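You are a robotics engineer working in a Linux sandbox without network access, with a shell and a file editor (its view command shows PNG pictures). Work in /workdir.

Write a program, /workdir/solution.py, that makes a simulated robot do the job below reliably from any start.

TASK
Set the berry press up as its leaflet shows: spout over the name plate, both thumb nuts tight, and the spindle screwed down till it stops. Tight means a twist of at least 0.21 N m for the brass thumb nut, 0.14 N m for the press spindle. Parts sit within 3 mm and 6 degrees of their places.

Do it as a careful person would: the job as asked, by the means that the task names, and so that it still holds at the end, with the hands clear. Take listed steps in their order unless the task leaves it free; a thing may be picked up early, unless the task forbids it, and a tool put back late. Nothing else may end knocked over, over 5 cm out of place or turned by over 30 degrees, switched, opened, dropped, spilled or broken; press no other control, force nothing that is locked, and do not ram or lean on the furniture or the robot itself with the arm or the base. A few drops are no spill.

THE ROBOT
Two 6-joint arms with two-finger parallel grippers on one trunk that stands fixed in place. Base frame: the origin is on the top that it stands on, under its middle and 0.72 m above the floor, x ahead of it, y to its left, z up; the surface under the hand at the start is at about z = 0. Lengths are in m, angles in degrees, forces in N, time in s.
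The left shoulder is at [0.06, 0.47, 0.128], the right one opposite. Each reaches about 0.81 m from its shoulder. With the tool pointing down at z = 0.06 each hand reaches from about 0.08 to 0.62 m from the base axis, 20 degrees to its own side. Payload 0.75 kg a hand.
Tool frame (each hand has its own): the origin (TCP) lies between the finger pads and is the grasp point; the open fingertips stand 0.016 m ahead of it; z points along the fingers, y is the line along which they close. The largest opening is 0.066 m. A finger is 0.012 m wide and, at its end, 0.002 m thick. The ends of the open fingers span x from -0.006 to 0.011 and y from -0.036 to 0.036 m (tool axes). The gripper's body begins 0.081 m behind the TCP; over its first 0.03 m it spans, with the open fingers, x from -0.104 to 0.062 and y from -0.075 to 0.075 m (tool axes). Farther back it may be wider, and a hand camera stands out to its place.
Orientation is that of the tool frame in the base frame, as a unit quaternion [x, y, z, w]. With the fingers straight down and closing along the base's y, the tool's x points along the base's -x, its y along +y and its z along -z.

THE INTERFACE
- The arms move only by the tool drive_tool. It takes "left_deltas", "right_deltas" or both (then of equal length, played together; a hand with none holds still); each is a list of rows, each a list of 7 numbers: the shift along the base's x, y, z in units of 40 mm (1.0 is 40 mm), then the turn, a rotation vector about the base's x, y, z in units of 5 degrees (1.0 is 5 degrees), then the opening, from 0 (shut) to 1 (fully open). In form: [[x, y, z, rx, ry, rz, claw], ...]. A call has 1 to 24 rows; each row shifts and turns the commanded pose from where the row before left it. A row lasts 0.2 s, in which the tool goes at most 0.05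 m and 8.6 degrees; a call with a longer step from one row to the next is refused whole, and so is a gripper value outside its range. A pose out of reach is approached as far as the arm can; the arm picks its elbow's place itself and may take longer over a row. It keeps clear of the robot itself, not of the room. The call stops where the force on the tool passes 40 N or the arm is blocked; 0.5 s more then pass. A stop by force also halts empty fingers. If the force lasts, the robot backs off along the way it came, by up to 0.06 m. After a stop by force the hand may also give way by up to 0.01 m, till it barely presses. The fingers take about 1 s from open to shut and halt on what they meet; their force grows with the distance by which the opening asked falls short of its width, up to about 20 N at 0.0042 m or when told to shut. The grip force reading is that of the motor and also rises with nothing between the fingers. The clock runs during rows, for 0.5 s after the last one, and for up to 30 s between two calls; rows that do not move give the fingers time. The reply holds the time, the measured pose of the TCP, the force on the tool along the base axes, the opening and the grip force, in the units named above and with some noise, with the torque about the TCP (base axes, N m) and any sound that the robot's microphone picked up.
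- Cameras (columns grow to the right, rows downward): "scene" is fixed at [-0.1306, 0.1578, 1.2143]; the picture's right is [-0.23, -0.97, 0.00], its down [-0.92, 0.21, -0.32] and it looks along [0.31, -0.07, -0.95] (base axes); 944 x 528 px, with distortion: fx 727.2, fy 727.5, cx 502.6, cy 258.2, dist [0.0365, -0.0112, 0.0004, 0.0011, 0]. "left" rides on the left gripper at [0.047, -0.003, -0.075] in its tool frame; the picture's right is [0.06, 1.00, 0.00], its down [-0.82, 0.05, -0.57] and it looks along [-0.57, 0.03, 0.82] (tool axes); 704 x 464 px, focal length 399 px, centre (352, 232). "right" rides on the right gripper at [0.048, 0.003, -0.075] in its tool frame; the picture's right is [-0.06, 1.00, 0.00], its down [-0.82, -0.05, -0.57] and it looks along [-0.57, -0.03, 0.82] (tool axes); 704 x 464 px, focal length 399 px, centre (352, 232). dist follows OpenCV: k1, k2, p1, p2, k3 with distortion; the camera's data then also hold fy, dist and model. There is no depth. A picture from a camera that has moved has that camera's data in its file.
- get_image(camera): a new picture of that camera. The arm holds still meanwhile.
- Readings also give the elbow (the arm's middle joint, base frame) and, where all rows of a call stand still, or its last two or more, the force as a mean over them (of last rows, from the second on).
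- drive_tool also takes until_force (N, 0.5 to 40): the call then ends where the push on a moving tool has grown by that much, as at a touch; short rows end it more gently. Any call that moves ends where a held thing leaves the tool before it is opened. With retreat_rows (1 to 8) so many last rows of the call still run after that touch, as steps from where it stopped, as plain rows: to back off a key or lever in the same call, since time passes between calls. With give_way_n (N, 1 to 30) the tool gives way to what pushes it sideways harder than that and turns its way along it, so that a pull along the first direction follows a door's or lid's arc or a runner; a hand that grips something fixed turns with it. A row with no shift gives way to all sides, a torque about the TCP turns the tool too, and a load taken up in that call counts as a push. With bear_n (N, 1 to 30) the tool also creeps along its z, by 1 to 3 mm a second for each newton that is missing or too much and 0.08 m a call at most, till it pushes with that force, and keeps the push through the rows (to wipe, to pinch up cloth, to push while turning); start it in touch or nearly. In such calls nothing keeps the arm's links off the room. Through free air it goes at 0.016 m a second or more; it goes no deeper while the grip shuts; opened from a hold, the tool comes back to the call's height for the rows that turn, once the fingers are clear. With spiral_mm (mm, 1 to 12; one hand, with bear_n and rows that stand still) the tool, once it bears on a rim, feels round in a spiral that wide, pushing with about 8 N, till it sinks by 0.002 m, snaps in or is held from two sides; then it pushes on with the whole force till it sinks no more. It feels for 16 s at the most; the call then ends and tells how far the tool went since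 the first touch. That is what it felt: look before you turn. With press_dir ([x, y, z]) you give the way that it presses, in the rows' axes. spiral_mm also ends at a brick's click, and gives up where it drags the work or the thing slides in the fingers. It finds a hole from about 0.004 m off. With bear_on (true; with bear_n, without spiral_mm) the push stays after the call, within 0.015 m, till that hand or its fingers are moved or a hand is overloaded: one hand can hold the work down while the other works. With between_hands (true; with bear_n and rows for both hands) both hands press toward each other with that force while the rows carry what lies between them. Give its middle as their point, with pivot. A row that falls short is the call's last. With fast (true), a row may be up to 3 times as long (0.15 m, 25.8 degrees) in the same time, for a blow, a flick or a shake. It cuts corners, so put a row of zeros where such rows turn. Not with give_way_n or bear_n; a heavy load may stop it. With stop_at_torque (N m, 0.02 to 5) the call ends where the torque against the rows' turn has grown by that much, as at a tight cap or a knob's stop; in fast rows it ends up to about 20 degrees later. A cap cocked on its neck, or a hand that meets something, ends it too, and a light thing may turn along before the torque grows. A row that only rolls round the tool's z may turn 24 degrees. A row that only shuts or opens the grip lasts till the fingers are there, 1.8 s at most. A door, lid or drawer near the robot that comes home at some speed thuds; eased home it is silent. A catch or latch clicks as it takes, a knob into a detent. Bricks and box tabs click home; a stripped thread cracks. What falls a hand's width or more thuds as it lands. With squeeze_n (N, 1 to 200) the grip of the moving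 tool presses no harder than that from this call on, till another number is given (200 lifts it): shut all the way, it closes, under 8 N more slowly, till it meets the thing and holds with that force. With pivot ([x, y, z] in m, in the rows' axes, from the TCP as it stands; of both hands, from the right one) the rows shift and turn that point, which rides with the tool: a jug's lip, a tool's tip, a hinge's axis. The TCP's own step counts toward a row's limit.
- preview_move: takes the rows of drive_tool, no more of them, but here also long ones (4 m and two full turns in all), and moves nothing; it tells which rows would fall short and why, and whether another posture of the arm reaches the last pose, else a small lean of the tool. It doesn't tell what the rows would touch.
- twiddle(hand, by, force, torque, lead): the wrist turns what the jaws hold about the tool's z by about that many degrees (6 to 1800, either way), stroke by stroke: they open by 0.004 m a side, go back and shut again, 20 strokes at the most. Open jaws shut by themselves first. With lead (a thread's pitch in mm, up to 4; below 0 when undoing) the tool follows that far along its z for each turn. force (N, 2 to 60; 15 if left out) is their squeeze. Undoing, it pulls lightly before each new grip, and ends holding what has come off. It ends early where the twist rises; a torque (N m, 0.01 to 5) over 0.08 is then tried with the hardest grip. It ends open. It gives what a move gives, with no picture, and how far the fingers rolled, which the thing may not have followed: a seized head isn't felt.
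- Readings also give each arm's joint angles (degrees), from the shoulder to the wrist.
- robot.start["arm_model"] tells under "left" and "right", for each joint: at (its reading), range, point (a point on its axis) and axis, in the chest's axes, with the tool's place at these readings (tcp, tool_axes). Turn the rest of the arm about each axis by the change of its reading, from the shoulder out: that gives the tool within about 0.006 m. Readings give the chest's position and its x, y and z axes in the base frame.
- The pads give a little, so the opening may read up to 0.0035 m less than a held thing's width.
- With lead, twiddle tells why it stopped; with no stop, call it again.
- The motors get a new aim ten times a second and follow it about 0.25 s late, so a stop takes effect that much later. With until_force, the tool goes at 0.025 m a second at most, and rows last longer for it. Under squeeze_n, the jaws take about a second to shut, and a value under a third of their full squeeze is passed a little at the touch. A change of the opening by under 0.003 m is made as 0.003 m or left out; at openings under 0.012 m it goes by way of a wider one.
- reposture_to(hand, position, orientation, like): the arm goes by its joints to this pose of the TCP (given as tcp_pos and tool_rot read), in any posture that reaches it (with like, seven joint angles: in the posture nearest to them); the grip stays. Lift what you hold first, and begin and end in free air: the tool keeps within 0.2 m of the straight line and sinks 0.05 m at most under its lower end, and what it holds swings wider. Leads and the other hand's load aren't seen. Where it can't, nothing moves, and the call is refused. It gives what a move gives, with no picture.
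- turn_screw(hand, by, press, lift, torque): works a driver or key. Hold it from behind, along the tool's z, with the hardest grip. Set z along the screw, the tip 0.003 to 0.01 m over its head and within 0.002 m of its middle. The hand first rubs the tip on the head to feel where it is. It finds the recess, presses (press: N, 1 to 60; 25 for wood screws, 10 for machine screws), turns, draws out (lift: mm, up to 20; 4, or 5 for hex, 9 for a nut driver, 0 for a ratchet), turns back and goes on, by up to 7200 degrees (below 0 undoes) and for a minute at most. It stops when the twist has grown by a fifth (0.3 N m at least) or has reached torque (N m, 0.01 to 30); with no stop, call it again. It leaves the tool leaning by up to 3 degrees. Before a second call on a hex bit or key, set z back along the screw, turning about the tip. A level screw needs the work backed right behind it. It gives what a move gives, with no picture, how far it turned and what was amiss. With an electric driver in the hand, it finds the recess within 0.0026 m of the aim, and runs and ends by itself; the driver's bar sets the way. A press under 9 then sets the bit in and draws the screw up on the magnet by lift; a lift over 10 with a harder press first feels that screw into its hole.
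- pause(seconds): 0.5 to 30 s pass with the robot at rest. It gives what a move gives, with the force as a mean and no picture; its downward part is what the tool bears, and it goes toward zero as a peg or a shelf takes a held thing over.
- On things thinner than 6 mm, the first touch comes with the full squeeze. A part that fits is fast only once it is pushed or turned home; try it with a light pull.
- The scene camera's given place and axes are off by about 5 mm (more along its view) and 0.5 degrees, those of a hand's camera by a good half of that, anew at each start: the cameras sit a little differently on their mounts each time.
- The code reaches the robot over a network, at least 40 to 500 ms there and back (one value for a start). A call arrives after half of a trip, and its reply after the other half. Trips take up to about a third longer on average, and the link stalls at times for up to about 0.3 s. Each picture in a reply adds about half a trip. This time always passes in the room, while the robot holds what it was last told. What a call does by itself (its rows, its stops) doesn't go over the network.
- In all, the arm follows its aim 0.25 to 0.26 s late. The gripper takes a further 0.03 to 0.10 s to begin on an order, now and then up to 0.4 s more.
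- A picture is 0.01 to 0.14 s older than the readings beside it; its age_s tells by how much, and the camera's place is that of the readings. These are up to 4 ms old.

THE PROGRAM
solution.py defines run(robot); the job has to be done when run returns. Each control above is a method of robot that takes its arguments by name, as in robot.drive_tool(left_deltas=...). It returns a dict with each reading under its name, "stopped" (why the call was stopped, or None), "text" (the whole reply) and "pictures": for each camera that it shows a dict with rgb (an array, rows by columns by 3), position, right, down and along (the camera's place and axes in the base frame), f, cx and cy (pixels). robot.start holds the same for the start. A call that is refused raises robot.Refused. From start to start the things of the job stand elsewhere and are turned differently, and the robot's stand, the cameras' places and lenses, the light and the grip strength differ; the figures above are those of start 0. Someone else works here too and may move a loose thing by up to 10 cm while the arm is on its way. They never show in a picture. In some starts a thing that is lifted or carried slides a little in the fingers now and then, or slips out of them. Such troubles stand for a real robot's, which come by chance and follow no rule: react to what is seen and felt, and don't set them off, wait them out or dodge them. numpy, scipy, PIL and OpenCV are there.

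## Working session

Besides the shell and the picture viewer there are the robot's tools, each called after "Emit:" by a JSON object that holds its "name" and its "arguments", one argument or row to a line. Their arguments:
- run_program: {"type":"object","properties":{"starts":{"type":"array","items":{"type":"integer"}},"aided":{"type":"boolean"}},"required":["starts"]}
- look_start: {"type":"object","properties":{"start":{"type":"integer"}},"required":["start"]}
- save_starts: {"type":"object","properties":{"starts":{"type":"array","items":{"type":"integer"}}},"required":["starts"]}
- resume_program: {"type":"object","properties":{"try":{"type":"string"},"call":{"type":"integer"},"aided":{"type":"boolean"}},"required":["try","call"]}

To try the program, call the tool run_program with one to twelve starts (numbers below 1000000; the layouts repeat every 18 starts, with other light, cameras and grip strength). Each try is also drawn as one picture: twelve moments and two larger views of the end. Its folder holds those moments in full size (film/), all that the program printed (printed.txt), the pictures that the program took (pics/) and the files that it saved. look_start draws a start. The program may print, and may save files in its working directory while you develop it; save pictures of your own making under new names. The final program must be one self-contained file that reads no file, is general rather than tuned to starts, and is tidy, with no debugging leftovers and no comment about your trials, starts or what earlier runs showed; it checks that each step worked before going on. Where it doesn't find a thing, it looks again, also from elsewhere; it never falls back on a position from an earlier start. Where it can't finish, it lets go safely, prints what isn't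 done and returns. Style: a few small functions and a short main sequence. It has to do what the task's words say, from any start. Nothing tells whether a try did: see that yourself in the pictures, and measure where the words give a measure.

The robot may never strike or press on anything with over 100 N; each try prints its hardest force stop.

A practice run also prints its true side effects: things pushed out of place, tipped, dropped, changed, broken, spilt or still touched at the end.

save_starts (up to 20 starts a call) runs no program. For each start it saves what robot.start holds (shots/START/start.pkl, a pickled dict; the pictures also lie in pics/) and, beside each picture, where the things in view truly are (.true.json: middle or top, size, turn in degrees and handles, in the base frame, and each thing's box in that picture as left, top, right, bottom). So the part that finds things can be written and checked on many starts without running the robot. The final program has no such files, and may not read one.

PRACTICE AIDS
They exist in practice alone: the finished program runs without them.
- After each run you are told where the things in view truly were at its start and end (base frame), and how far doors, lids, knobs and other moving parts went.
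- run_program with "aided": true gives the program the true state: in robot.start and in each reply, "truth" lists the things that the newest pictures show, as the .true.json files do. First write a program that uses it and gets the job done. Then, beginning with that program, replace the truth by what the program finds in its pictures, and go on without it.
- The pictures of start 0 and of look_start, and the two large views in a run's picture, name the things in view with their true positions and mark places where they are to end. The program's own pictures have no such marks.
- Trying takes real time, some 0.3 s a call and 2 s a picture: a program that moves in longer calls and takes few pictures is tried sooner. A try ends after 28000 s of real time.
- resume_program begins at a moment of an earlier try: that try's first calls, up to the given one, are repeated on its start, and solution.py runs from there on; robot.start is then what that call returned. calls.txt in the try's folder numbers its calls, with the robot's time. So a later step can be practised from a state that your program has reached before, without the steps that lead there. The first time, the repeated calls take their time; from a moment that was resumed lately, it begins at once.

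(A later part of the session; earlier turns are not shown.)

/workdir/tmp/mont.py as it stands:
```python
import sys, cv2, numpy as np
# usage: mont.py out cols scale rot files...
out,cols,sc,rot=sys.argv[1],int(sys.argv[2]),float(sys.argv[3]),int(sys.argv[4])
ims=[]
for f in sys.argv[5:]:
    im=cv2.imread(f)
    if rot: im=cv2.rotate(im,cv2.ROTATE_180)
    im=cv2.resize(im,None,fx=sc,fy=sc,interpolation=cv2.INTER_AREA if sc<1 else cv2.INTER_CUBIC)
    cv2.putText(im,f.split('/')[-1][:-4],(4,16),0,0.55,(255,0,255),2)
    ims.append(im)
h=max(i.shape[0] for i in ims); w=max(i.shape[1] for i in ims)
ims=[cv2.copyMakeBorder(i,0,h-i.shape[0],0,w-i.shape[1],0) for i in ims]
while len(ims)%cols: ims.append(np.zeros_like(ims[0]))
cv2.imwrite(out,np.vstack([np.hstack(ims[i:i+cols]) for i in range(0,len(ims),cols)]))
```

```bash
cd /workdir
ls runs/005_start0; sed -n '3,19p;66,82p' runs/005_start0/printed.txt | cut -c1-150; ls runs/005_start15/pics/*.png | tail -5
```

```text
calls.txt
film
film.png
log.pkl
pics
printed.txt
solution.py
[ 0.2545 -0.018   0.025 ]
left go [ 0.1422 -0.018   0.2392] err mm [-1.3706 -0.2173 -4.9373] rot [ 0.9167 -0.1146  0.2292] F [-0.3  7.3 -4.3] stop None t 6.5
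left go [ 0.16   -0.018   0.2931] err mm [-10.7674  -2.1173 -28.3909] rot [ 0.6752 -4.9561 -0.1741] F [-1.5  3.5 -2.6] stop None t 8.8
left go [0.1572 0.0382 0.2392] err mm [ -7.1189  -1.9784 -36.9373] rot [-0.2553 -3.6088  0.5652] F [ 1.5 -5.8  1.5] stop None t 11.5
left go [0.0631 0.0464 0.2416] err mm [ -7.0128  -1.8758 -30.5502] rot [-1.0281 -3.8921 -1.152 ] F [-0.9  0.4 -1.6] stop None t 14.0
left go [0.1983 0.0793 0.2392] err mm [-10.5316   1.6089 -35.2373] rot [-2.6392 -2.0497  0.0978] F [-0.9  2.4 -3.3] stop None t 16.9
left go [0.1718 0.1253 0.324 ] err mm [ -4.4779  -3.1834 -37.7831] rot [-1.9978 -1.6262  0.0978] F [ 0.4 -0.1 -2.3] stop None t 19.4
left go [0.1879 0.1714 0.225 ] err mm [ -7.3951  -1.5888 -27.6   ] rot [-2.6283 -1.4303  0.7988] F [ 1.8 -3.2  1.9] stop None t 21.9
left go [0.2545 0.0943 0.2392] err mm [ -7.7926   3.8606 -26.3373] rot [-4.4581  0.5674  0.5674] F [-2.1  3.9 -2.3] stop None t 24.8
left go [0.2545 0.1962 0.2269] err mm [ -7.9926   0.1981 -30.5943] rot [-3.2555  1.0235 -0.2628] F [ 2.  -2.5  2. ] stop None t 27.3
left go [0.2545 0.0546 0.2587] err mm [ -6.3926   2.1807 -25.7736] rot [-4.2963  0.7339 -0.0044] F [-2.5  5.3 -2.8] stop None t 30.0
left go [0.3107 0.0793 0.2392] err mm [ -6.8536   0.5089 -39.1373] rot [-1.8075  3.5892  0.3146] F [ 3.6 -6.3  1.9] stop None t 32.7
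left go [0.3518 0.0382 0.2392] err mm [ -8.9663   0.7216 -28.2373] rot [-1.4674  4.5907  0.0475] F [-5.1  6.4 -3.9] stop None t 35.5
left go [0.275  0.1367 0.2822] err mm [ -5.7137  -1.9616 -33.8448] rot [-2.2539  3.6194 -1.3791] F [ 2.1 -3.8  2.1] stop None t 38.1
left go [0.1898 0.2236 0.225 ] err mm [ -8.6667   0.5222 -25.4   ] rot [-3.3408 -0.8073 -0.4849] F [ 1.2 -2.9  1.7] stop None t 41.6
left go [0.1788 0.0577 0.2308] err mm [ -8.5242   4.0142 -27.2627] rot [-2.956  -3.2424 -0.3278] F [-1.2  4.6 -2.2] stop None t 44.7
left go [0.1818 0.0577 0.2308] err mm [-10.5242   2.6142 -27.5627] rot [-2.8064 -3.1804 -0.3278] F [-1.4  4.5 -2.3] stop None t 46.6
left go [0.1788 0.0577 0.2308] err mm [ -9.1242   2.1142 -40.9627] rot [-0.7973 -2.524  -0.0721] F [ 0.1  0.3 -2.5] stop None t 86.6
left go [0.25 0.33 0.33] err mm [ -6.2  -4.1 -29.5] rot [ 0.688  -3.7839 -0.2293] F [ 1.1 -0.8 -0.1] stop None t 89.3
right go [ 0.1422 -0.018   0.2392] err mm [-0.1706 -0.7173 -5.3373] rot [-0.8021 -0.2292  0.    ] F [-1.3 -5.6 -2.9] stop None t 92.4
right go [ 0.16   -0.018   0.2931] err mm [-2.5674  1.6827 -4.6909] rot [-0.8931 -0.8247  0.3081] F [-2.6 -6.9 -4.1] stop None t 94.5
right go [ 0.1572 -0.0741  0.2392] err mm [ -0.1189   3.3437 -13.2373] rot [-1.919   0.0789 -0.4545] F [1.  4.8 3. ] stop None t 97.2
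right go [ 0.1031 -0.1515  0.2416] err mm [ 1.4334  2.6432 -5.5502] rot [-1.5053 -0.1129 -0.3604] F [-0.1  3.   1.7] stop None t 99.7
right go [ 0.1983 -0.1153  0.2392] err mm [-3.1316 -1.3436 -3.3373] rot [ 0.      0.     -0.2544] F [-1.8 -4.3 -2.7] stop None t 102.4
right go [ 0.1718 -0.1612  0.324 ] err mm [  2.1221   5.8487 -13.7831] rot [-1.6801  0.618  -0.2543] F [ 0.1  0.7 -2.2] stop None t 104.9
right go [ 0.1238 -0.1703  0.225 ] err mm [-3.5909  2.1435 -5.7   ] rot [-1.5339  0.1656 -0.2235] F [-0.5  4.   1.4] stop None t 107.4
right go [ 0.2545 -0.1303  0.2392] err mm [-2.7926  1.0047 -3.7373] rot [-0.081   0.081  -0.1621] F [-1.7 -3.4 -2.2] stop None t 110.3
right go [ 0.2545 -0.2322  0.2269] err mm [-0.3926  4.4672 -5.5943] rot [-0.8621  1.0659  0.0233] F [2.7 3.  1. ] stop None t 112.9
right go [ 0.2545 -0.0906  0.2587] err mm [ 1.9074 -0.7153 -2.7736] rot [0.0626 0.5982 0.2631] F [-2.3 -6.2 -3.7] stop None t 115.6
right go [ 0.3107 -0.1153  0.2392] err mm [  0.1464   4.4564 -15.0373] rot [-1.9119  1.5007 -0.0015] F [4.2 6.2 1.9] stop None t 118.3
right go [ 0.3518 -0.0741  0.2392] err mm [-1.4663 -0.1563 -1.6373] rot [-0.5375  1.0929 -0.0178] F [-0.3  0.7  1.3] stop None t 121.4
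right go [ 0.3782 -0.1131  0.2822] err mm [ -8.5579  30.9766 -29.4448] rot [ 8.2996 -7.62   16.494 ] F [-6.8 -7.4 -8.8] stop None t 123.7
right go [ 0.1898 -0.2595  0.225 ] err mm [-12.1667  21.6431 -27.7   ] rot [ -6.8095 -14.0784   9.2052] F [1.4 2.7 1.8] stop None t 127.3
right go [ 0.1788 -0.0937  0.2308] err mm [-15.2242  16.0511 -26.7627] rot [-7.2544 -4.7495 16.6395] F [-1.5 -4.  -2.6] stop None t 130.4
runs/005_start15/pics/271_right.png
runs/005_start15/pics/276_left.png
runs/005_start15/pics/278_left.png
runs/005_start15/pics/281_left.png
runs/005_start15/pics/282_right.png
```

```bash
cd /workdir; P=runs/005_start15/pics; python3 tmp/mont.py tmp/m.png 2 1 1 $P/{276_left,278_left,281_left,282_right}.png
```

```text
(no output)
```

View /workdir/tmp/m.png

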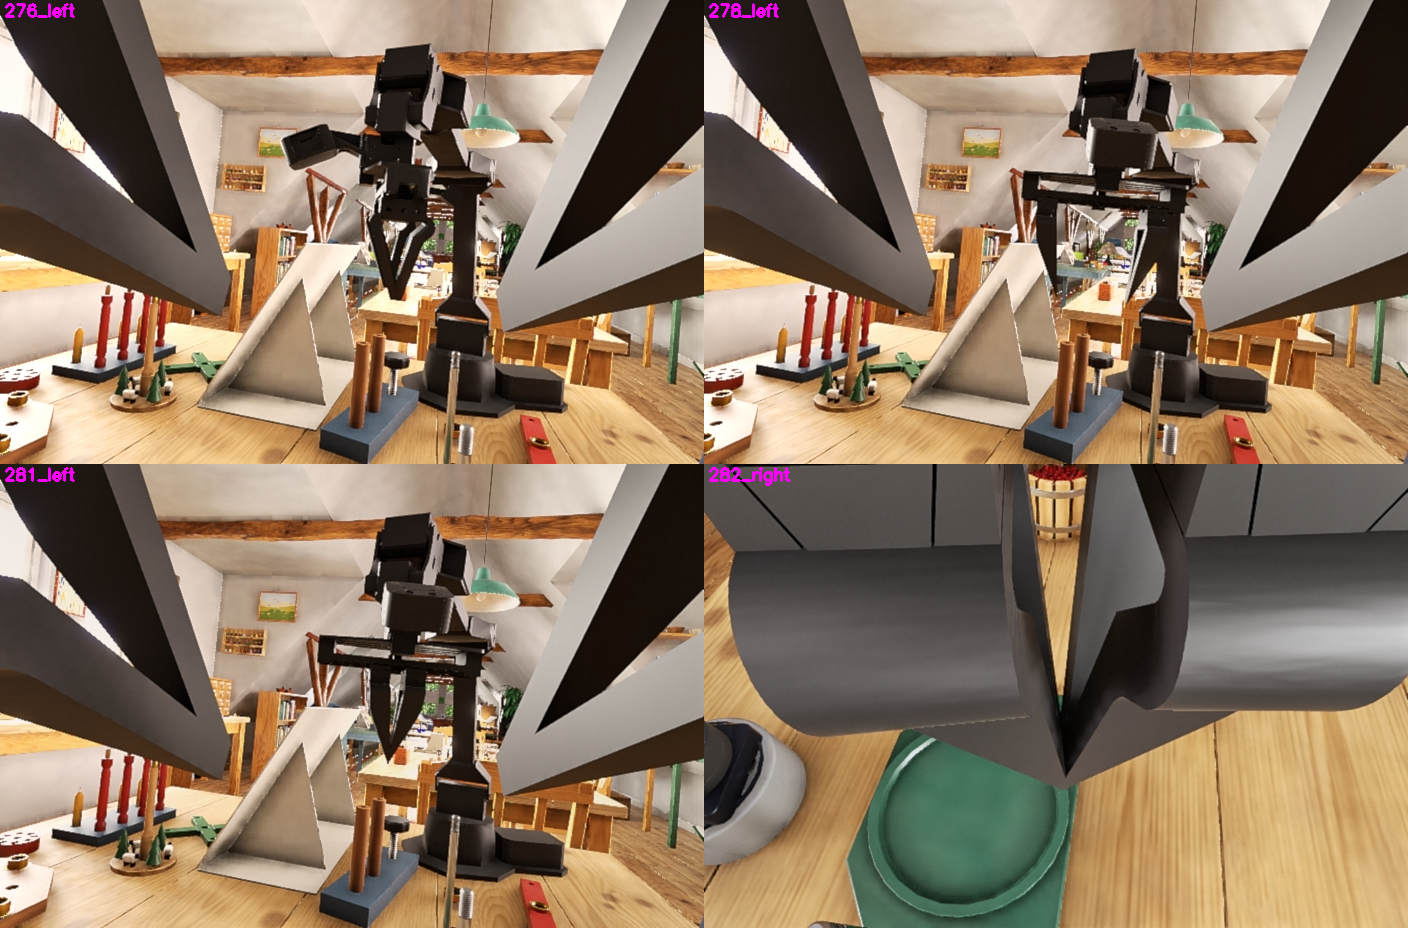

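```bash
cd /workdir
cat > tmp/vis0.py <<'E'
import numpy as np, cv2, pickle, json
from scipy.spatial.transform import Rotation as Rot
from scipy.optimize import least_squares
from scipy.ndimage import map_coordinates, gaussian_filter1d
np.set_printoptions(precision=4, suppress=True, linewidth=200)
def se3(v):
    T=np.eye(4); T[:3,:3]=Rot.from_rotvec(v[3:]).as_matrix(); T[:3,3]=v[:3]; return T
def log3(T): return np.r_[T[:3,3],Rot.from_matrix(T[:3,:3]).as_rotvec()]
inv=np.linalg.inv
def camT(p):
    T=np.eye(4); T[:3,:3]=Rot.from_matrix(np.c_[p['right'],p['down'],p['along']]).as_matrix(); T[:3,3]=p['position']; return T
def proj(T,P,f=399.,c=(352,232)):
    Q=(P-T[:3,3])@T[:3,:3]; return Q[...,:2]/Q[...,2:]*f+np.array(c)-0.5
def ray(T,uv,f=399.,c=(352,232)):
    uv=np.atleast_2d(uv); return np.c_[(uv+0.5-np.array(c))/f,np.ones(len(uv))]@T[:3,:3].T
def onplane(T,uv,z):
    d=ray(T,uv); return T[:3,3]+d*((z-T[2,3])/d[:,2])[:,None]
E
cat > tmp/b0.py <<'E'
import sys; sys.path.insert(0,'tmp')
from vis0 import *
p=json.load(open('runs/004_start0/pics/020_left.json')); T=camT(p)
uv=np.array([(275,311),(1128,360),(1170,748),(890,945),(397,912),(162,680),(885,977),(405,943),(77,92),(1238,155),(284,570),(1066,620),(345,605),(995,620),(380,603),(962,615)],float)
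uv=(uv+0.5)/4-0.5+[170,130]; uv=np.array([703,463])-uv
def model(g):
    H,xb,ys,xc,xf,yf,Ht,Ro,Ri=g; yr=0.09;Hr=H+0.006
    return np.array([(xb,ys,H),(xb,-ys,H),(-xc,-ys,H),(-xf,-yf,H),(-xf,yf,H),(-xc,ys,H),(-xf,-yf,0),(-xf,yf,0),(0,yr,Ht),(0,-yr,Ht),(0,yr,H),(0,-yr,H),(-.003,Ro,Hr),(.002,-Ro,Hr),(-.003,Ri,Hr),(.002,-Ri,Hr)])
B=se3([0.25,-0.018,0,0,0,-0.07])
def res(x): return (proj(inv(B)@T@se3(x[:6]),model(x[6:]))-uv).ravel()
r=least_squares(res,np.r_[np.zeros(6),.022,.075,.11,.03,.08,.05,.175,.07,.063],loss='soft_l1')
print(r.x, np.abs(r.fun).max(), r.fun.std())
E
python3 tmp/b0.py
```

```text
[-0.0025 -0.0058 -0.0082 -0.0316 -0.0559  0.0396  0.0187  0.085   0.112   0.0241  0.0721  0.0507  0.1712  0.0738  0.0661] 6.145293335391159 1.555824345556854
```

```bash
cd /workdir; cat > tmp/vis1.py <<'E'
from vis0 import *
def seg(a,b,n):
    a,b=np.array(a,float),np.array(b,float); t=(np.arange(n)+.5)/n
    return np.c_[a+np.outer(t,b-a),np.tile((b-a)/np.linalg.norm(b-a),(n,1))]
def circ(r,z,n,c=(0,0),a0=0,a1=2*np.pi):
    a=a0+(np.arange(n)+.5)/n*(a1-a0)
    return np.c_[c[0]+r*np.cos(a),c[1]+r*np.sin(a),np.full(n,z),-np.sin(a),np.cos(a),np.zeros(n)]
def flanks(c,r,z0,z1,eye,n):
    d=eye[:2]-c; L=np.linalg.norm(d); a=np.arctan2(d[1],d[0]); b=np.arccos(min(r/L,1))
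    p=c+r*np.array([np.cos(a+b),np.sin(a+b)]); q=c+r*np.array([np.cos(a-b),np.sin(a-b)])
    return np.r_[seg([*p,z0],[*p,z1],n),seg([*q,z1],[*q,z0],n)]
def base_edges(g,eye,eye0=None):
    H,xb,ys,xc,xf,yf,Ht,Ro,Ri,Hr,rr=g; out=[]; eye0=eye if eye0 is None else eye0
    C=np.array([(xb,-ys),(xb,ys),(-xc,ys),(-xf,yf),(-xf,-yf),(-xc,-ys)])
    for i in range(6):
        a,b=C[i],C[(i+1)%6]; nrm=np.array([b[1]-a[1],a[0]-b[0]])
        face=nrm@(eye0[:2]-a)>0; z=0 if face else H
        out.append((seg([*a,z],[*b,z],[30,14,12,14,12,14][i]),'green' if not(face and i==3) else 'skip',i+10*face))
    a=np.arctan2(eye0[1],eye0[0])
    out.append((circ(Ro,Hr,24,a0=a-1.2,a1=a+1.2),'light',20))
    out.append((circ(Ri,Hr,24,a0=a+np.pi-1.2,a1=a+np.pi+1.2),'dark',21))
    for y in (.09,-.09):
        c=np.array([0,y]); out.append((flanks(c,rr,Ht-.014,Ht-.003,eye,6),'grey',22))
        a=np.arctan2(y-eye0[1],-eye0[0]); out.append((circ(.003,Ht,5,c,a-.5,a+.5),'grey',23))
    return np.vstack([o[0] for o in out]),np.concatenate([[o[1]]*len(o[0]) for o in out]),np.concatenate([[o[2]]*len(o[0]) for o in out])
W=dict(green=(-1,1,0),light=(.33,.33,.33),dark=(-.33,-.33,-.33),grey=(-1,0,.7),skip=(0,0,0))
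def measure(img,T,E,kind,R):
    uv=proj(T,E[:,:3]); t=proj(T,E[:,:3]+1e-4*E[:,3:])-uv; t/=np.linalg.norm(t,axis=1)[:,None]
    n=np.c_[-t[:,1],t[:,0]]
    s=np.arange(-R-3,R+3.01,.5)
    pr=0
    for o in (-1,0,1):
        q=(uv[:,None]+s[None,:,None]*n[:,None]+o*t[:,None]).astype(np.float32)
        pr=pr+cv2.remap(img,q[...,0],q[...,1],cv2.INTER_LINEAR,borderValue=(np.nan,)*3)/3
    d=-gaussian_filter1d(pr,1.6,axis=1,order=1,truncate=3)
    r=np.nan_to_num(np.einsum('nsc,nc->ns',d,np.array([W[k] for k in kind])),nan=0)[:,5:-5]; s=s[5:-5]
    i=np.argmax((r*np.exp(-.5*(s/R)**2))[:,1:-1],1)+1; k=np.arange(len(i))
    for _ in range(2): i=np.clip(i+(r[k,i+1]>r[k,i])-1*(r[k,i-1]>r[k,i]),1,len(s)-2)
    a,b,c=r[k,i-1],r[k,i],r[k,i+1]
    off=s[i]+.25*np.clip((c-a)/np.maximum(2*b-a-c,1e-6),-1,1)
    return uv+off[:,None]*n,n,(b>1.2)&(b>=a)&(b>=c)
FING={'left':[[(0,0),(0,0)]]}
def prep(p,side):
    img=p['rgb'].astype(np.float32).copy(); m=np.zeros(img.shape[:2],np.uint8)
    polys={'left':[[(0,0),(100,0),(212,288),(201,326),(0,275)],[(704,0),(560,0),(460,298),(466,344),(704,290)]],'right':[[(0,0),(112,0),(228,282),(222,330),(0,275)],[(704,0),(590,0),(480,268),(495,314),(704,250)]]}[side]
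    for q in polys: cv2.fillPoly(m,[np.array([703,463])-np.array(q)],1)
    m=cv2.dilate(m,np.ones((15,15))); img[m>0]=np.nan; return img
def fit_base(p,side,B,g,T0=None):
    img=prep(p,side); T=inv(B)@camT(p) if T0 is None else T0
    if T0 is None:
        G=np.nan_to_num((img[...,1]-img[...,0])/(img[...,1]+img[...,0]+10)>.1).astype(np.float32); V=np.isfinite(img[...,0])
        H,xb,ys,xc,xf,yf=g[:6]; C=np.array([(xb,-ys),(xb,ys),(-xc,ys),(-xf,yf),(-xf,-yf),(-xc,-ys)])
        uv=proj(T,np.r_[np.c_[C,np.zeros(6)],np.c_[C,np.full(6,H)]]); m=np.zeros((464+160,704+160),np.float32)
        cv2.fillConvexPoly(m,cv2.convexHull((uv+80).astype(np.int32)),1)
        S=cv2.matchTemplate(m,((G*2-1)*V).astype(np.float32),cv2.TM_CCORR); j,i=np.unravel_index(S.argmax(),S.shape)
        sh=np.array([80-i,80-j]); T=T@se3(np.r_[0,0,0,sh[1]/399,-sh[0]/399,0])
    for R in (16,12,8,5,3,2.5) if T0 is None else (3,2.5):
        E,kind,ids=base_edges(g,T[:3,3]); q,n,ok=measure(img,T,E,kind,R)
        if R>8: ok&=ids<20
        r=least_squares(lambda x:np.r_[((proj(T@se3(x),E[ok,:3])-q[ok])*n[ok]).sum(1),x*20],np.zeros(6),loss='cauchy',f_scale=R/6)
        T=T@se3(r.x)
    return T,(q,n,ok,ids),r.fun[:-6]
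E
cat > tmp/b1.py <<'E'
import sys; sys.path.insert(0,'tmp')
from vis1 import *
g=np.array([.022,.08,.112,.025,.075,.05,.172,.073,.065,.028,.004])
views=[]
for s in (0,1,8,15):
    D=pickle.load(open(f'runs/005_start{s}/log.pkl','rb'))
    yaw={0:-5,1:7,8:-7,15:-13}[s]
    B=se3(np.r_[D['b'][:2],0,0,0,np.radians(yaw)])
    for e in D['log']:
        if e['tag']=='view':
            T,m,f=fit_base(e['pic'],e['side'],B,g); views.append([e,T,m,s])
for it in range(5):
    good=[v for v in views if v[2][2].sum()>70]
    def res(x):
        out=[]
        for i,(e,T,(q,n,ok,ids),s) in enumerate(good):
            T2=T@se3(x[11+6*i:17+6*i]); E,_,_=base_edges(x[:11],T2[:3,3],T[:3,3])
            out.append(((proj(T2,E[ok,:3])-q[ok])*n[ok]).sum(1))
        return np.concatenate(out)
    from scipy.sparse import lil_matrix
    N=[v[2][2].sum() for v in good]; S=lil_matrix((sum(N),11+6*len(good))); S[:,:11]=1; k=0
    for i,n_ in enumerate(N): S[k:k+n_,11+6*i:17+6*i]=1; k+=n_
    r=least_squares(res,np.r_[g,np.zeros(6*len(good))],jac_sparsity=S,loss='cauchy',f_scale=.5,x_scale='jac',max_nfev=12)
    g=r.x[:11]; print(len(good),g*1e3,np.median(abs(r.fun)))
    for i,v in enumerate(good): v[1]=v[1]@se3(r.x[11+6*i:17+6*i])
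    ids=np.concatenate([v[2][3][v[2][2]] for v in good])
    for v in views:
        s=v[3]; D=None
        if it<2:
            if 'Bs' not in globals(): Bs={}
            if s not in Bs: Bs[s]=se3(np.r_[pickle.load(open(f'runs/005_start{s}/log.pkl','rb'))['b'][:2],0,0,0,np.radians({0:-5,1:7,8:-7,15:-13}[s])])
            v[1],v[2],f=fit_base(v[0]['pic'],v[0]['side'],Bs[s],g)
        else: v[1],v[2],f=fit_base(v[0]['pic'],v[0]['side'],None,g,v[1])
print({int(i):(int((ids==i).sum()),round(float(np.median(r.fun[ids==i])),2),round(float(np.median(abs(r.fun[ids==i]))),2)) for i in np.unique(ids)})
pickle.dump(g,open('tmp/g.pkl','wb'))
ims=[]
for v in views[0:120:20]:
    im=v[0]['pic']['rgb'][:,:,::-1].copy(); E,_,_=base_edges(g,v[1][:3,3])
    for (u,w),o in zip(proj(v[1],E[:,:3]),v[2][2]): cv2.circle(im,(int(u+.5),int(w+.5)),1,(255,0,255) if o else (255,255,0),-1)
    ims.append(cv2.rotate(im,cv2.ROTATE_180)[20:440,130:580])
cv2.imwrite('tmp/m.png',np.vstack([np.hstack(ims[:3]),np.hstack(ims[3:])]))
E
time python3 tmp/b1.py
```

```text
119 [ 21.8478  79.8704 112.0231  26.1981  74.904   50.4466 172.0491  72.9475  65.1279  28.1496   3.9715] 0.3355778202214299
119 [ 21.7381  79.7727 111.9954  27.3249  74.8551  50.778  172.0973  72.8546  65.0617  28.2179   3.9514] 0.3194034463780412
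119 [ 21.6822  79.6471 111.9583  27.8942  74.8959  51.1581 172.1422  72.7495  64.9582  28.2659   3.9532] 0.3078576352785958
119 [ 21.6622  79.5089 111.9491  28.1499  74.996   51.3236 172.1711  72.7012  64.9091  28.267    3.9615] 0.2956256409257008
119 [ 21.6523  79.3764 111.9421  28.3247  75.0989  51.3606 172.2098  72.702   64.8755  28.2332   3.9604] 0.28794430115995
{0: (2795, 0.0, 0.11), 1: (863, -0.31, 0.47), 2: (610, 0.08, 0.2), 3: (739, -0.03, 0.28), 4: (617, 0.14, 0.35), 5: (893, -0.01, 0.34), 10: (493, 0.03, 0.14), 11: (451, 0.07, 0.34), 12: (611, -0.0, 0.31), 14: (552, -0.07, 0.24), 15: (342, 0.25, 0.34), 20: (2112, -0.04, 0.54), 21: (2302, -0.02, 0.76), 22: (1553, 0.03, 0.27), 23: (592, 0.01, 0.21)}
real	1m11.925s
user	1m17.081s
sys	0m0.643s
```

View /workdir/tmp/m.png

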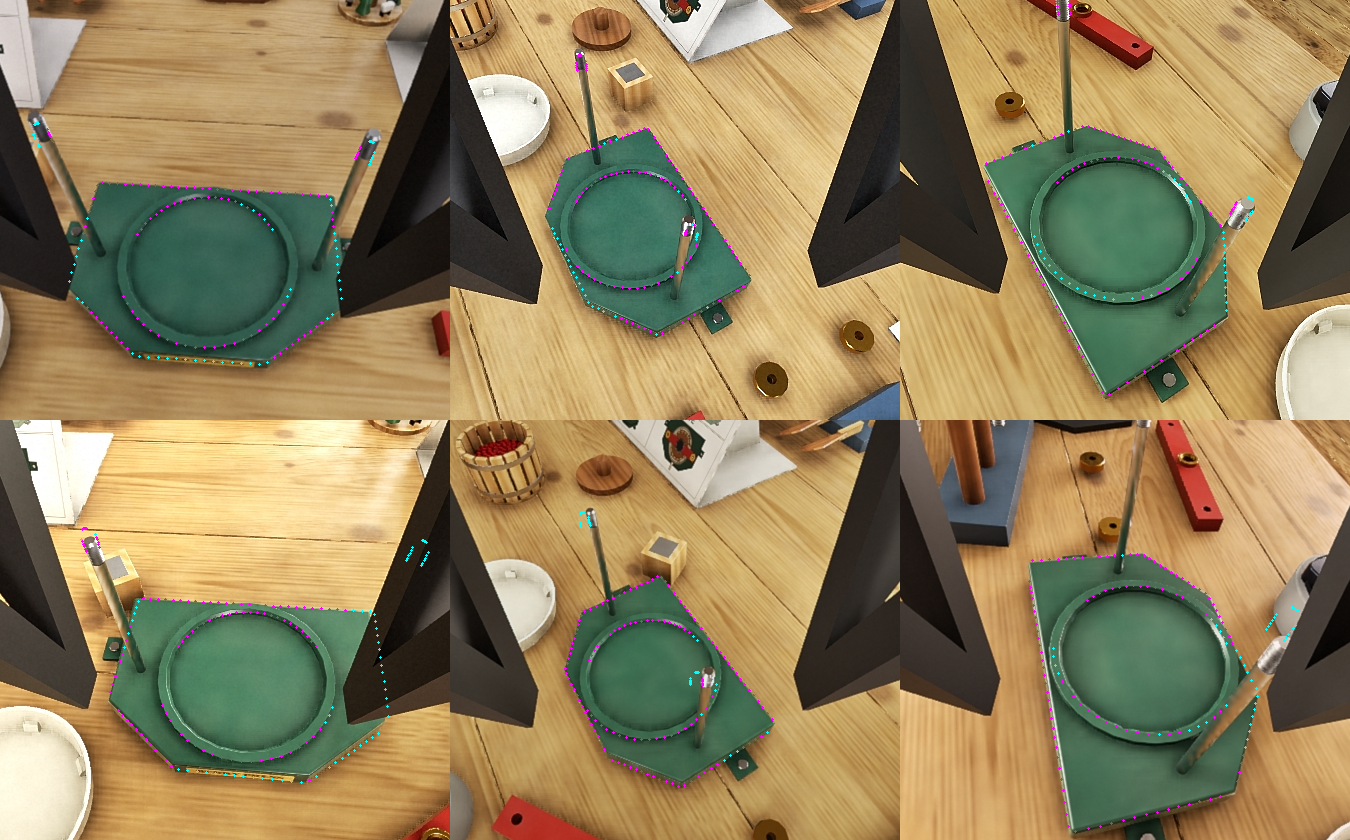

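```bash
cd /workdir; cat > tmp/b2.py <<'E'
import sys; sys.path.insert(0,'tmp')
from vis1 import *
g=np.array([.022,.077,.112,.030,.077,.052,.172,.073,.065,.028,.004])
data={s:pickle.load(open(f'runs/005_start{s}/log.pkl','rb')) for s in (0,1,8,15)}
Bs={s:se3(np.r_[data[s]['b'][:2],0,0,0,np.radians({0:-5,1:7,8:-7,15:-13}[s])]) for s in data}
views=[[e,None,None,s] for s in data for e in data[s]['log'] if e['tag']=='view']
for it in range(5):
    for v in views: v[1],v[2],f=fit_base(v[0]['pic'],v[0]['side'],Bs[v[3]],g,None if it<4 else v[1])
    good=[v for v in views if v[2][2].sum()>70]
    for k in range(5):
        A=np.zeros((11,11)); b=np.zeros(11); st=[]; allr=[]
        for v in good:
            e,T,(q,n,ok,ids),s=v
            if k==0: v[0]['eye0']=T[:3,3].copy()
            def res(x):
                T2=T@se3(x[11:]); E,_,_=base_edges(x[:11],T2[:3,3],e['eye0'])
                return ((proj(T2,E[ok,:3])-q[ok])*n[ok]).sum(1)
            x0=np.r_[g,np.zeros(6)]; r=res(x0); J=np.array([(res(x0+1e-6*d)-r)/1e-6 for d in np.eye(17)]).T
            w=1/np.sqrt(1+(r/.6)**2); Jw=J*w[:,None]; H=Jw.T@Jw; gr=Jw.T@(r*w)
            Hi=inv(H[11:,11:]); A+=H[:11,:11]-H[:11,11:]@Hi@H[11:,:11]; b+=gr[:11]-H[:11,11:]@Hi@gr[11:]; st.append((Hi,H[11:,:11],gr[11:])); allr.append(r)
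        dg=-np.linalg.solve(A,b); g=g+dg
        for v,(Hi,C,gr) in zip(good,st): v[1]=v[1]@se3(-Hi@(gr+C@dg))
    allr=np.concatenate(allr); ids=np.concatenate([v[2][3][v[2][2]] for v in good])
    print(len(good),g*1e3,np.median(abs(allr)))
print({int(i):(int((ids==i).sum()),round(float(np.median(allr[ids==i])),2),round(float(np.median(abs(allr[ids==i]))),2)) for i in np.unique(ids)})
pickle.dump(g,open('tmp/g.pkl','wb'))
ims=[]
for v in views[0:120:20]:
    im=v[0]['pic']['rgb'][:,:,::-1].copy(); E,_,_=base_edges(g,v[1][:3,3])
    for (u,w),o in zip(proj(v[1],E[:,:3]),v[2][2]): cv2.circle(im,(int(u+.5),int(w+.5)),1,(255,0,255) if o else (255,255,0),-1)
    ims.append(cv2.rotate(im,cv2.ROTATE_180)[20:440,130:580])
cv2.imwrite('tmp/m.png',np.vstack([np.hstack(ims[:3]),np.hstack(ims[3:])]))
E
time python3 tmp/b2.py
```

```text
119 [ 21.1059  77.0347 112.0149  30.4581  77.3152  51.2001 172.0124  73.5632  63.3282  28.6238   3.9281] 0.2561789342475121
119 [ 21.0458  76.9308 111.8899  30.384   77.1903  51.0908 171.8633  73.5133  62.8547  28.5898   3.8913] 0.23812962097562443
119 [ 21.3361  76.7833 111.6493  30.2839  77.014   50.967  171.7604  73.3768  62.702   28.5487   3.8941] 0.23016479056561207
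119 [ 21.6783  76.5872 111.3333  30.1585  76.7857  50.7919 171.5359  73.1781  62.6302  28.5309   3.8924] 0.23000258508139643
119 [ 21.7878  76.5319 111.237   30.1084  76.7138  50.7451 171.4835  73.1067  62.6263  28.5081   3.8907] 0.23010396473145267
{0: (2814, 0.01, 0.12), 1: (869, -0.11, 0.24), 2: (622, -0.04, 0.17), 3: (718, -0.0, 0.22), 4: (626, 0.03, 0.15), 5: (894, 0.05, 0.27), 10: (459, 0.0, 0.13), 11: (448, -0.04, 0.34), 12: (595, 0.06, 0.31), 14: (542, -0.01, 0.21), 15: (357, 0.07, 0.24), 20: (2374, 0.0, 0.28), 21: (2408, -0.03, 0.57), 22: (1597, 0.02, 0.3), 23: (596, 0.0, 0.2)}
real	0m45.055s
user	0m43.857s
sys	0m1.319s
```

```bash
cd /workdir; cat > tmp/b3.py <<'E'
import sys; sys.path.insert(0,'tmp')
from vis1 import *
g=np.array([.022,.0765,.1112,.030,.0765,.0507,.1715,.073,.0626,.0285,.0039])
out=[]
for s in (0,1,8,15):
    D=pickle.load(open(f'runs/005_start{s}/log.pkl','rb'))
    B=se3(np.r_[D['b'][:2],0,0,0,np.radians({0:-5,1:7,8:-7,15:-13}[s])])
    for e in D['log']:
        o=dict(s=s,side=e['side'],tag=e['tag'],rep=e['rep'],cp=e['cp'],cr=e['cr'],B=B,model=D['model'][e['side']])
        if e['tag'] in('view','small'):
            T,(q,n,ok,ids),f=fit_base(e['pic'],e['side'],B,g)
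            o.update(T=T,C=camT(e['pic']),q=q[ok],n=n[ok],ids=ids[ok],E=base_edges(g,T[:3,3])[0][ok,:3],f=f)
            if s in(0,15) and e['tag']=='view':
                Tt=B@T; print(s,e['side'][0],np.array(e['rep'][e['side']+'_joint angles'])[[0,1,3,4,5,6]],'dp',((Tt[:3,3]-o['C'][:3,3])*1e3).round(1),'dr',np.degrees(log3(Tt@inv(o['C']))[3:]).round(2),ok.sum(),(ids[ok]>=22).sum(),np.median(abs(f)).round(2))
        out.append(o)
pickle.dump(out,open('tmp/cal.pkl','wb'))
E
time python3 tmp/b3.py
```

```text
0 l [ 80.7  32.4  41.2  -0.2 107.2  80.8] dp [ 1.8 -3.6  7.5] dr [-0.76 -0.03 -4.42] 115 12 0.21
0 l [ 77.7  43.4  14.8   5.9 123.5  80.7] dp [ 2.5 -3.2  8.7] dr [-1.32  0.1  -4.34] 115 13 0.16
0 l [79.9 15.8 74.  -3.5 89.3 50.1] dp [-27.1 -16.4  -0.1] dr [ 1.41 -4.21 -2.56] 87 0 0.2
0 l [100.6  14.4  76.9 -21.7  92.6  70.6] dp [-32.7  -3.8 -11.4] dr [-0.5  -3.31 -2.43] 98 6 0.47
0 l [72.3  7.7 85.  -1.  84.2 12.4] dp [-32.6  -0.7  -9. ] dr [-0.36 -7.   -4.13] 102 1 0.43
0 l [73.4  0.4 78.3 -1.  99.  13.3] dp [-31.4   7.6  -4.3] dr [-1.04 -5.38 -4.48] 107 3 0.28
0 l [ 62.6 -21.3 121.3  10.6  56.7  -2.6] dp [1.7 3.3 4.8] dr [-0.76 -2.64 -4.12] 144 33 0.17
0 l [ 62.2   8.7  82.    2.4  85.7 -27.5] dp [ 5.2 13.   0.3] dr [-2.65 -0.9  -5.12] 142 17 0.27
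0 l [ 45.6 -15.7 116.1  18.8  64.5 -50.3] dp [2.9 4.5 4.7] dr [-0.7  -2.77 -3.96] 160 27 0.11
0 l [ 66.6  26.5  51.7  -2.7 109.2 -24.2] dp [4.1 0.2 4.6] dr [-1.18  0.35 -4.73] 153 27 0.15
0 l [ 56.3  20.7  67.    4.   92.7 -63.5] dp [ 7.5 17.3 -9.3] dr [-4.43 -0.   -4.59] 116 6 0.35
0 l [ 55.   38.2  35.8   4.7 107.4 -93.7] dp [16.1 -8.4  7.2] dr [ 0.33  0.82 -4.84] 102 2 0.4
0 l [ 59.6  -2.   89.6  -3.1  79.2 -61.1] dp [  9.8  25.4 -11.6] dr [-3.92 -0.99 -5.29] 133 12 0.21
0 l [ 54.3 -39.1 137.4  18.5  46.5 -29.4] dp [1.8 5.5 4.9] dr [-0.12 -3.56 -3.41] 149 34 0.19
0 l [76.  10.2 81.6 -2.4 84.6 30.9] dp [-34.9   1.  -19.1] dr [-1.01 -7.83 -4.22] 92 6 0.57
0 r [ 80.   21.5  59.2  -0.6 100.   79.8] dp [10.9 -2.4 -2.5] dr [-3.47 -1.72 -0.27] 120 17 0.19
0 r [ 74.1  31.   32.9  10.1 119.2  78.4] dp [10.6 -1.4 -2.3] dr [-3.69 -1.34 -0.48] 120 17 0.16
0 r [76.6 11.3 76.  -0.5 94.7 46.7] dp [-24.4  14.8 -13.1] dr [-6.03 -7.24 -1.82] 101 7 0.45
0 r [ 86.6 -16.9 108.   -7.5  73.7  56.4] dp [ 40.5 -27.1  12.2] dr [-0.98  2.78  1.35] 97 1 0.21
0 r [69.   3.9 83.8  0.  92.4  9.1] dp [ 9.4 -4.9  4.7] dr [-3.8  -0.84 -0.23] 144 23 0.33
0 r [ 70.1  -1.6  75.9   0.  107.6  10.3] dp [ 5.5 -9.4  7.3] dr [-3.43 -1.01 -0.82] 138 23 0.43
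0 r [ 90.7 -17.5 112.8 -19.5  74.8  35.7] dp [13.1 -5.   0.3] dr [-2.78 -2.37 -0.66] 144 34 0.21
0 r [ 60.6   6.5  80.4   0.   93.3 -29.5] dp [10.4 -4.7  1.8] dr [-3.49 -0.22 -0.08] 147 17 0.12
0 r [ 41.5 -17.7 112.   15.7  74.  -51.1] dp [ 8.7 -5.8  0.1] dr [-3.39  1.13  1.11] 168 34 0.17
0 r [ 64.9  23.7  52.2  -5.2 115.2 -27.3] dp [ 8.9 -2.   4.2] dr [-3.73 -0.45 -0.77] 166 28 0.2
0 r [ 54.9  17.6  67.    0.3  97.8 -65.2] dp [ 9.3 -3.   6.1] dr [-4.17 -0.15 -0.13] 156 14 0.23
0 r [ 53.5  31.3  42.6   0.5 107.1 -96.3] dp [30.9  2.5 -1.8] dr [-4.93  3.33 -0.08] 116 0 0.4
0 r [ 50.6  41.5  20.8   2.4 121.1 -85. ] dp [28.6  1.3 -1.5] dr [-4.83  3.65 -0.52] 124 2 0.45
0 r [ 65.2 -40.9 137.1  -3.3  49.6 -22.5] dp [11.2 -6.4 -1.7] dr [-3.57 -0.35  0.33] 170 34 0.19
0 r [78.6 12.8 78.3 -6.8 94.3 16.7] dp [-28.8   0.1 -22.9] dr [-4.05 -9.85 -0.49] 102 0 0.38
15 l [ 88.5  32.6  40.2  -0.8 107.9  88.3] dp [ 1.2  5.7 13.1] dr [-2.27  3.31 -0.2 ] 120 17 0.18
15 l [ 85.2  42.2  15.7   5.8 123.   88.3] dp [ 3.1  6.9 13.8] dr [-2.48  3.06 -0.83] 117 16 0.11
15 l [88.5 16.5 72.8 -3.9 90.6 58.6] dp [47.1 19.9 17.7] dr [-1.55  9.63  0.02] 60 1 0.15
15 l [100.1  16.4  73.  -14.   93.   69.5] dp [-9.   9.1 22.5] dr [-1.06  4.18  0.72] 115 16 0.56
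15 l [73.  11.9 77.   4.7 92.8 12.7] dp [6.3 6.1 6.2] dr [-3.27  3.54  0.41] 117 19 0.19
15 l [ 74.4   5.4  71.5   4.9 106.2  15.2] dp [-17.   18.9   2.4] dr [-4.01 -0.01 -0.2 ] 120 6 0.43
15 l [ 65.3 -17.4 116.3  13.9  64.2  -2.1] dp [1.7 3.4 4.8] dr [-3.31  2.47  1.16] 142 31 0.22
15 l [ 65.3  14.4  73.    3.5  97.  -24.4] dp [ 28.2  17.2 -12.6] dr [-5.87  6.78 -0.25] 118 6 0.24
15 l [ 51.1 -12.  110.   15.3  72.9 -43.4] dp [4.7 2.9 2.8] dr [-3.59  1.81  1.  ] 150 23 0.23
15 l [ 69.3  36.   35.7  -0.8 123.5 -21.4] dp [10.   3.1  3.6] dr [-2.82  3.45 -0.2 ] 145 27 0.21
15 l [ 61.   26.8  57.2   0.8 103.5 -59.4] dp [3.6 0.2 9.3] dr [-2.19  1.96  0.37] 125 7 0.36
15 l [ 60.3  45.8  20.7  -2.2 118.8 -91.3] dp [6.6 1.6 2.5] dr [-3.13  2.39 -0.44] 129 17 0.17
15 l [ 65.6   2.9  82.5  -7.6  89.4 -55. ] dp [ 19.1  22.7 -12.6] dr [-5.94  4.81 -0.33] 134 11 0.33
15 l [ 59.8 -34.9 132.1  15.8  54.1 -23.6] dp [6.6 3.9 4.6] dr [-3.3   2.48  0.43] 155 33 0.37
15 l [76.  13.6 75.9  4.6 90.4 30.4] dp [-17.1  -1.4   7.7] dr [-1.94  0.07  1.67] 84 3 0.18
15 r [87.9 17.8 64.1 -0.4 98.3 87.7] dp [3.6 0.6 6.5] dr [-0.48 -0.24 -2.8 ] 123 17 0.28
15 r [ 81.5  22.2  46.9   9.9 112.   85.2] dp [4.8 1.4 7.3] dr [-1.12 -0.05 -2.97] 121 17 0.2
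15 r [85.1  7.5 80.   0.  93.8 55.5] dp [ 2.1 -0.2  5.9] dr [-0.54 -0.39 -2.73] 134 27 0.17
15 r [100.5 -18.1 108.5 -10.9  75.7  70.5] dp [-0.2 -0.6  7.3] dr [-0.23  0.27 -3.03] 155 33 0.16
15 r [77.9 -1.3 89.3  0.5 91.9 18.1] dp [ 0.2 -1.9  6. ] dr [-0.55 -0.35 -2.8 ] 155 20 0.16
15 r [ 80.7  -6.2  79.9   0.5 107.7  20.9] dp [ 1.3 -4.3  7.4] dr [-0.45 -0.28 -2.77] 164 23 0.19
15 r [104.2 -18.  112.7 -21.3  79.1  48.3] dp [-2.7 -1.5  6.3] dr [ 0.4  -0.1  -3.13] 159 34 0.18
15 r [ 68.1  -0.8  88.6   0.9  92.2 -21.7] dp [-0.7 -3.5  5.9] dr [-0.58 -0.17 -2.94] 156 17 0.13
15 r [ 50.  -27.8 119.   13.9  75.  -42.1] dp [-2.3 -5.3  5.5] dr [-0.7   0.99 -2.7 ] 166 34 0.22
15 r [ 71.8  15.8  63.9  -2.9 112.1 -19.1] dp [0.5 0.7 7.8] dr [-1.09 -0.71 -2.96] 171 28 0.2
15 r [ 61.4   9.6  77.4   1.   95.5 -58.4] dp [-1.1 -4.9  6.8] dr [-0.71 -0.32 -3.15] 138 17 0.16
15 r [ 59.5  20.1  60.5   0.7 101.1 -90.1] dp [-1.4 -6.7  7.8] dr [-0.51 -0.65 -3.06] 136 16 0.16
15 r [ 52.4  30.   37.9   6.7 125.5 -67.5] dp [ 1.4 -3.8  8.6] dr [-1.38 -0.4  -2.85] 154 17 0.15
15 r [ 71.  -51.5 136.7   1.9  60.4  -7.1] dp [-3.7 -6.   7.8] dr [-0.47  1.37 -2.7 ] 167 34 0.22
15 r [82.6  3.4 86.6 -1.  90.9 34.5] dp [ 0.4 -0.2  6.1] dr [-0.6  -0.42 -2.82] 154 34 0.14
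real	0m17.615s
user	0m17.077s
sys	0m0.520s
```

```bash
cd /workdir; cat > tmp/kin.py <<'E'
from vis1 import *
J=[0,1,3,4,5,6]
def chain(model,q):
    """joint axes/points and tool pose at readings q (deg, 7)"""
    T=np.eye(4); T[2,3]=0.128; ax=[];pt=[];Ts=[]
    for j in J:
        a=np.array(model['axis'][j]); a=a/np.linalg.norm(a); p=np.array(model['point'][j])
        ax.append(T[:3,:3]@a); pt.append(T[:3,:3]@p+T[:3,3])
        R=Rot.from_rotvec(a*np.radians(q[j]-model['at'][j])).as_matrix(); M=np.eye(4); M[:3,:3]=R; M[:3,3]=p-R@p; T=T@M
    E=np.eye(4); E[:3,:3]=Rot.from_matrix(np.array(model['tool_axes']).T).as_matrix(); E[:3,3]=model['tcp']
    return np.array(ax),np.array(pt),T@E
def toolT(rep,side):
    T=np.eye(4); T[:3,:3]=Rot.from_quat(rep[side+'_tool_rot']).as_matrix(); T[:3,3]=rep[side+'_tcp_pos']; return T
def bend(ax,pt,d):
    T=np.eye(4)
    for a,p,x in zip(ax,pt,d):
        R=Rot.from_rotvec(a*x).as_matrix(); M=np.eye(4); M[:3,:3]=R; M[:3,3]=p-R@p; T=T@M
    return T
def grav(ax,pt,tool):
    """gravity torque about each joint (N m), rough masses"""
    ms=[(1,.8,(pt[1]*.33+pt[2]*.67)),(2,.32,pt[2]*.5+pt[3]*.5),(3,.41,pt[3]*.5+pt[4]*.5),(4,.12,pt[4]*.6+pt[5]*.4),(5,.6,tool[:3,3]-.11*tool[:3,2]-.01*tool[:3,0])]
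    return np.array([sum(np.cross(c-pt[j],[0,0,-9.81*m])@ax[j] for k,m,c in ms if k>=j) for j in range(6)])
E
cat > tmp/b4.py <<'E'
import sys; sys.path.insert(0,'tmp')
from kin import *
g=np.array([.022,.0765,.1112,.030,.0765,.0507,.1715,.073,.0626,.0285,.0039])
C=pickle.load(open('tmp/cal.pkl','rb'))
for o in C:
    o['q7']=o['rep'][o['side']+'_joint angles']; o['ax'],o['pt'],o['fk']=chain(o['model'],o['q7']); o['tool']=toolT(o['rep'],o['side']); o['tau']=grav(o['ax'],o['pt'],o['tool'])
d=np.array([log3(inv(o['fk'])@o['tool']) for o in C]); print('fk vs read',d.mean(0)*1e3,d.std(0)*1e3)
d=np.array([log3(inv(o['tool'])@o['C']) for o in C if 'C' in o and o['side']=='left']); print('cam in tool',d.mean(0)*1e3,d.std(0)*1e3)
def pred(x,o):
    k=3+(0 if o['side']=='left' else 15); y=x[k:k+15]
    dq=y[:6].copy(); dq[[1,2,4]]+=y[12:15]*o['tau'][[1,2,4]]
    return inv(o['B']@se3([x[0],x[1],0,0,0,x[2]]))@bend(o['ax'],o['pt'],dq)@o['C']@se3(y[6:12])
sig=np.r_[1,1,1,np.tile(np.r_[[.05]*6,[.003]*3,[.006]*3,[.02]*3],2)]
for s in (0,1,8,15):
    D=pickle.load(open(f'runs/005_start{s}/log.pkl','rb')); O=[o for o in C if o['s']==s]
    for o,e in zip(O,D['log']): o['pic']=e.get('pic')
    V=[o for o in O if o['tag']=='view']; x=np.zeros(33)
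    for it in range(3):
        G=[o for o in V if (o['ids']>=22).sum()>=14]
        def res(x): return np.concatenate([((proj(pred(x,o),o['E'])-o['q'])*o['n']).sum(1) for o in G]+[x/sig*3])
        r=least_squares(res,x,loss='soft_l1',x_scale=sig*.01,max_nfev=15); x=r.x
        for o in O:
            if 'T' in o and (o['tag']=='view' or it==2):
                T=pred(x,o)
                for _ in range(2): T,(q,n,ok,ids),f=fit_base(o['pic'],o['side'],None,g,T)
                o.update(T=T,q=q[ok],n=n[ok],ids=ids[ok],E=base_edges(g,T[:3,3])[0][ok,:3],f=f)
    print(s,len(G),'px',np.median(abs(r.fun)).round(2),'base',x[:3])
    for k in (3,18): print('  dq',np.degrees(x[k:k+6]).round(2),'cam',(x[k+6:k+9]*1e3).round(1),np.degrees(x[k+9:k+12]).round(2),'comp deg/Nm',np.degrees(x[k+12:k+15]).round(2))
    for side in('left','right'):
        d=np.array([log3(inv(pred(x,o))@o['T']) for o in V if o['side']==side]); print('  resid',side,(d[:,:3].std(0)*1e3).round(2),np.degrees(d[:,3:].std(0)).round(2))
    for o in O:
        o.pop('pic'); o['B2']=o['B']@se3([x[0],x[1],0,0,0,x[2]]); o['x']=x
        if 'T' in o: o['P']=pred(x,o)
pickle.dump(C,open('tmp/cal2.pkl','wb'))
E
time python3 tmp/b4.py
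```

```text
fk vs read [ 0.023  -0.0348 -0.0179  0.0424  0.0674 -0.0542] [0.1998 0.2547 0.2859 0.9199 1.1852 1.0417]
cam in tool [  46.3269   -2.4569  -74.6429 -490.3081 -462.3025 1459.8791] [0.1836 0.1972 0.1834 1.876  1.4096 0.9968]
0 27 px 0.4 base [-0.0068 -0.0047 -0.0075]
  dq [ 0.82 -0.17  1.17 -0.26 -1.39 -4.26] cam [-3.5  2.9 -4.9] [ 0.03 -0.21 -0.03] comp deg/Nm [-0.01 -0.25  0.19]
  dq [-0.26  0.63  1.71 -2.05  3.02  0.02] cam [ 0.1 -1.1 -1.5] [-0.33  0.06  0.04] comp deg/Nm [-0.04 -0.54  0.89]
  resid left [1.51 1.55 0.95] [0.24 0.24 0.08]
  resid right [1.23 1.47 0.93] [0.26 0.16 0.12]
1 28 px 0.34 base [-0.0053 -0.0069  0.0026]
  dq [-0.27  0.02  0.86 -1.38  1.78  1.75] cam [ 3.3  1.2 -9.3] [-0.25 -0.05 -0.06] comp deg/Nm [ 0.01 -0.19  0.43]
  dq [-0.08 -0.19  0.02  1.65 -0.45 -0.83] cam [-3.5 -2.3 -7.6] [-0.24  0.01  0.02] comp deg/Nm [ 0.01  0.04 -0.18]
  resid left [1.33 0.97 0.9 ] [0.15 0.22 0.13]
  resid right [0.95 0.98 0.86] [0.15 0.16 0.09]
8 29 px 0.34 base [-0.0046 -0.0113  0.006 ]
  dq [-1.42  0.31 -0.35  2.44  1.49 -5.9 ] cam [ -0.4   0.7 -11.1] [-0.09  0.09  0.15] comp deg/Nm [ 0.02  0.05 -0.19]
  dq [-0.09  0.04  0.43 -0.11 -0.04  3.95] cam [-2.7  2.1 -6.4] [0.02 0.28 0.19] comp deg/Nm [-0.   -0.09  0.19]
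  resid left [1.47 1.32 0.68] [0.2  0.23 0.11]
  resid right [0.82 1.42 0.82] [0.23 0.13 0.11]
15 25 px 0.36 base [-0.0006 -0.0019  0.    ]
  dq [-0.59 -0.72  1.33  3.   -1.33 -0.04] cam [ 4.4  0.7 -3.4] [-0.05 -0.5  -0.13] comp deg/Nm [-0.02 -0.29 -0.22]
  dq [-0.24 -0.53  1.79 -0.43  0.49  2.7 ] cam [ 0.6  3.2 -6.1] [ 0.09 -0.05 -0.03] comp deg/Nm [ 0.04 -0.39  0.52]
  resid left [1.8  2.84 1.  ] [0.45 0.32 0.2 ]
  resid right [1.24 1.2  0.96] [0.16 0.18 0.09]
real	0m24.078s
user	0m30.520s
sys	0m0.695s
```

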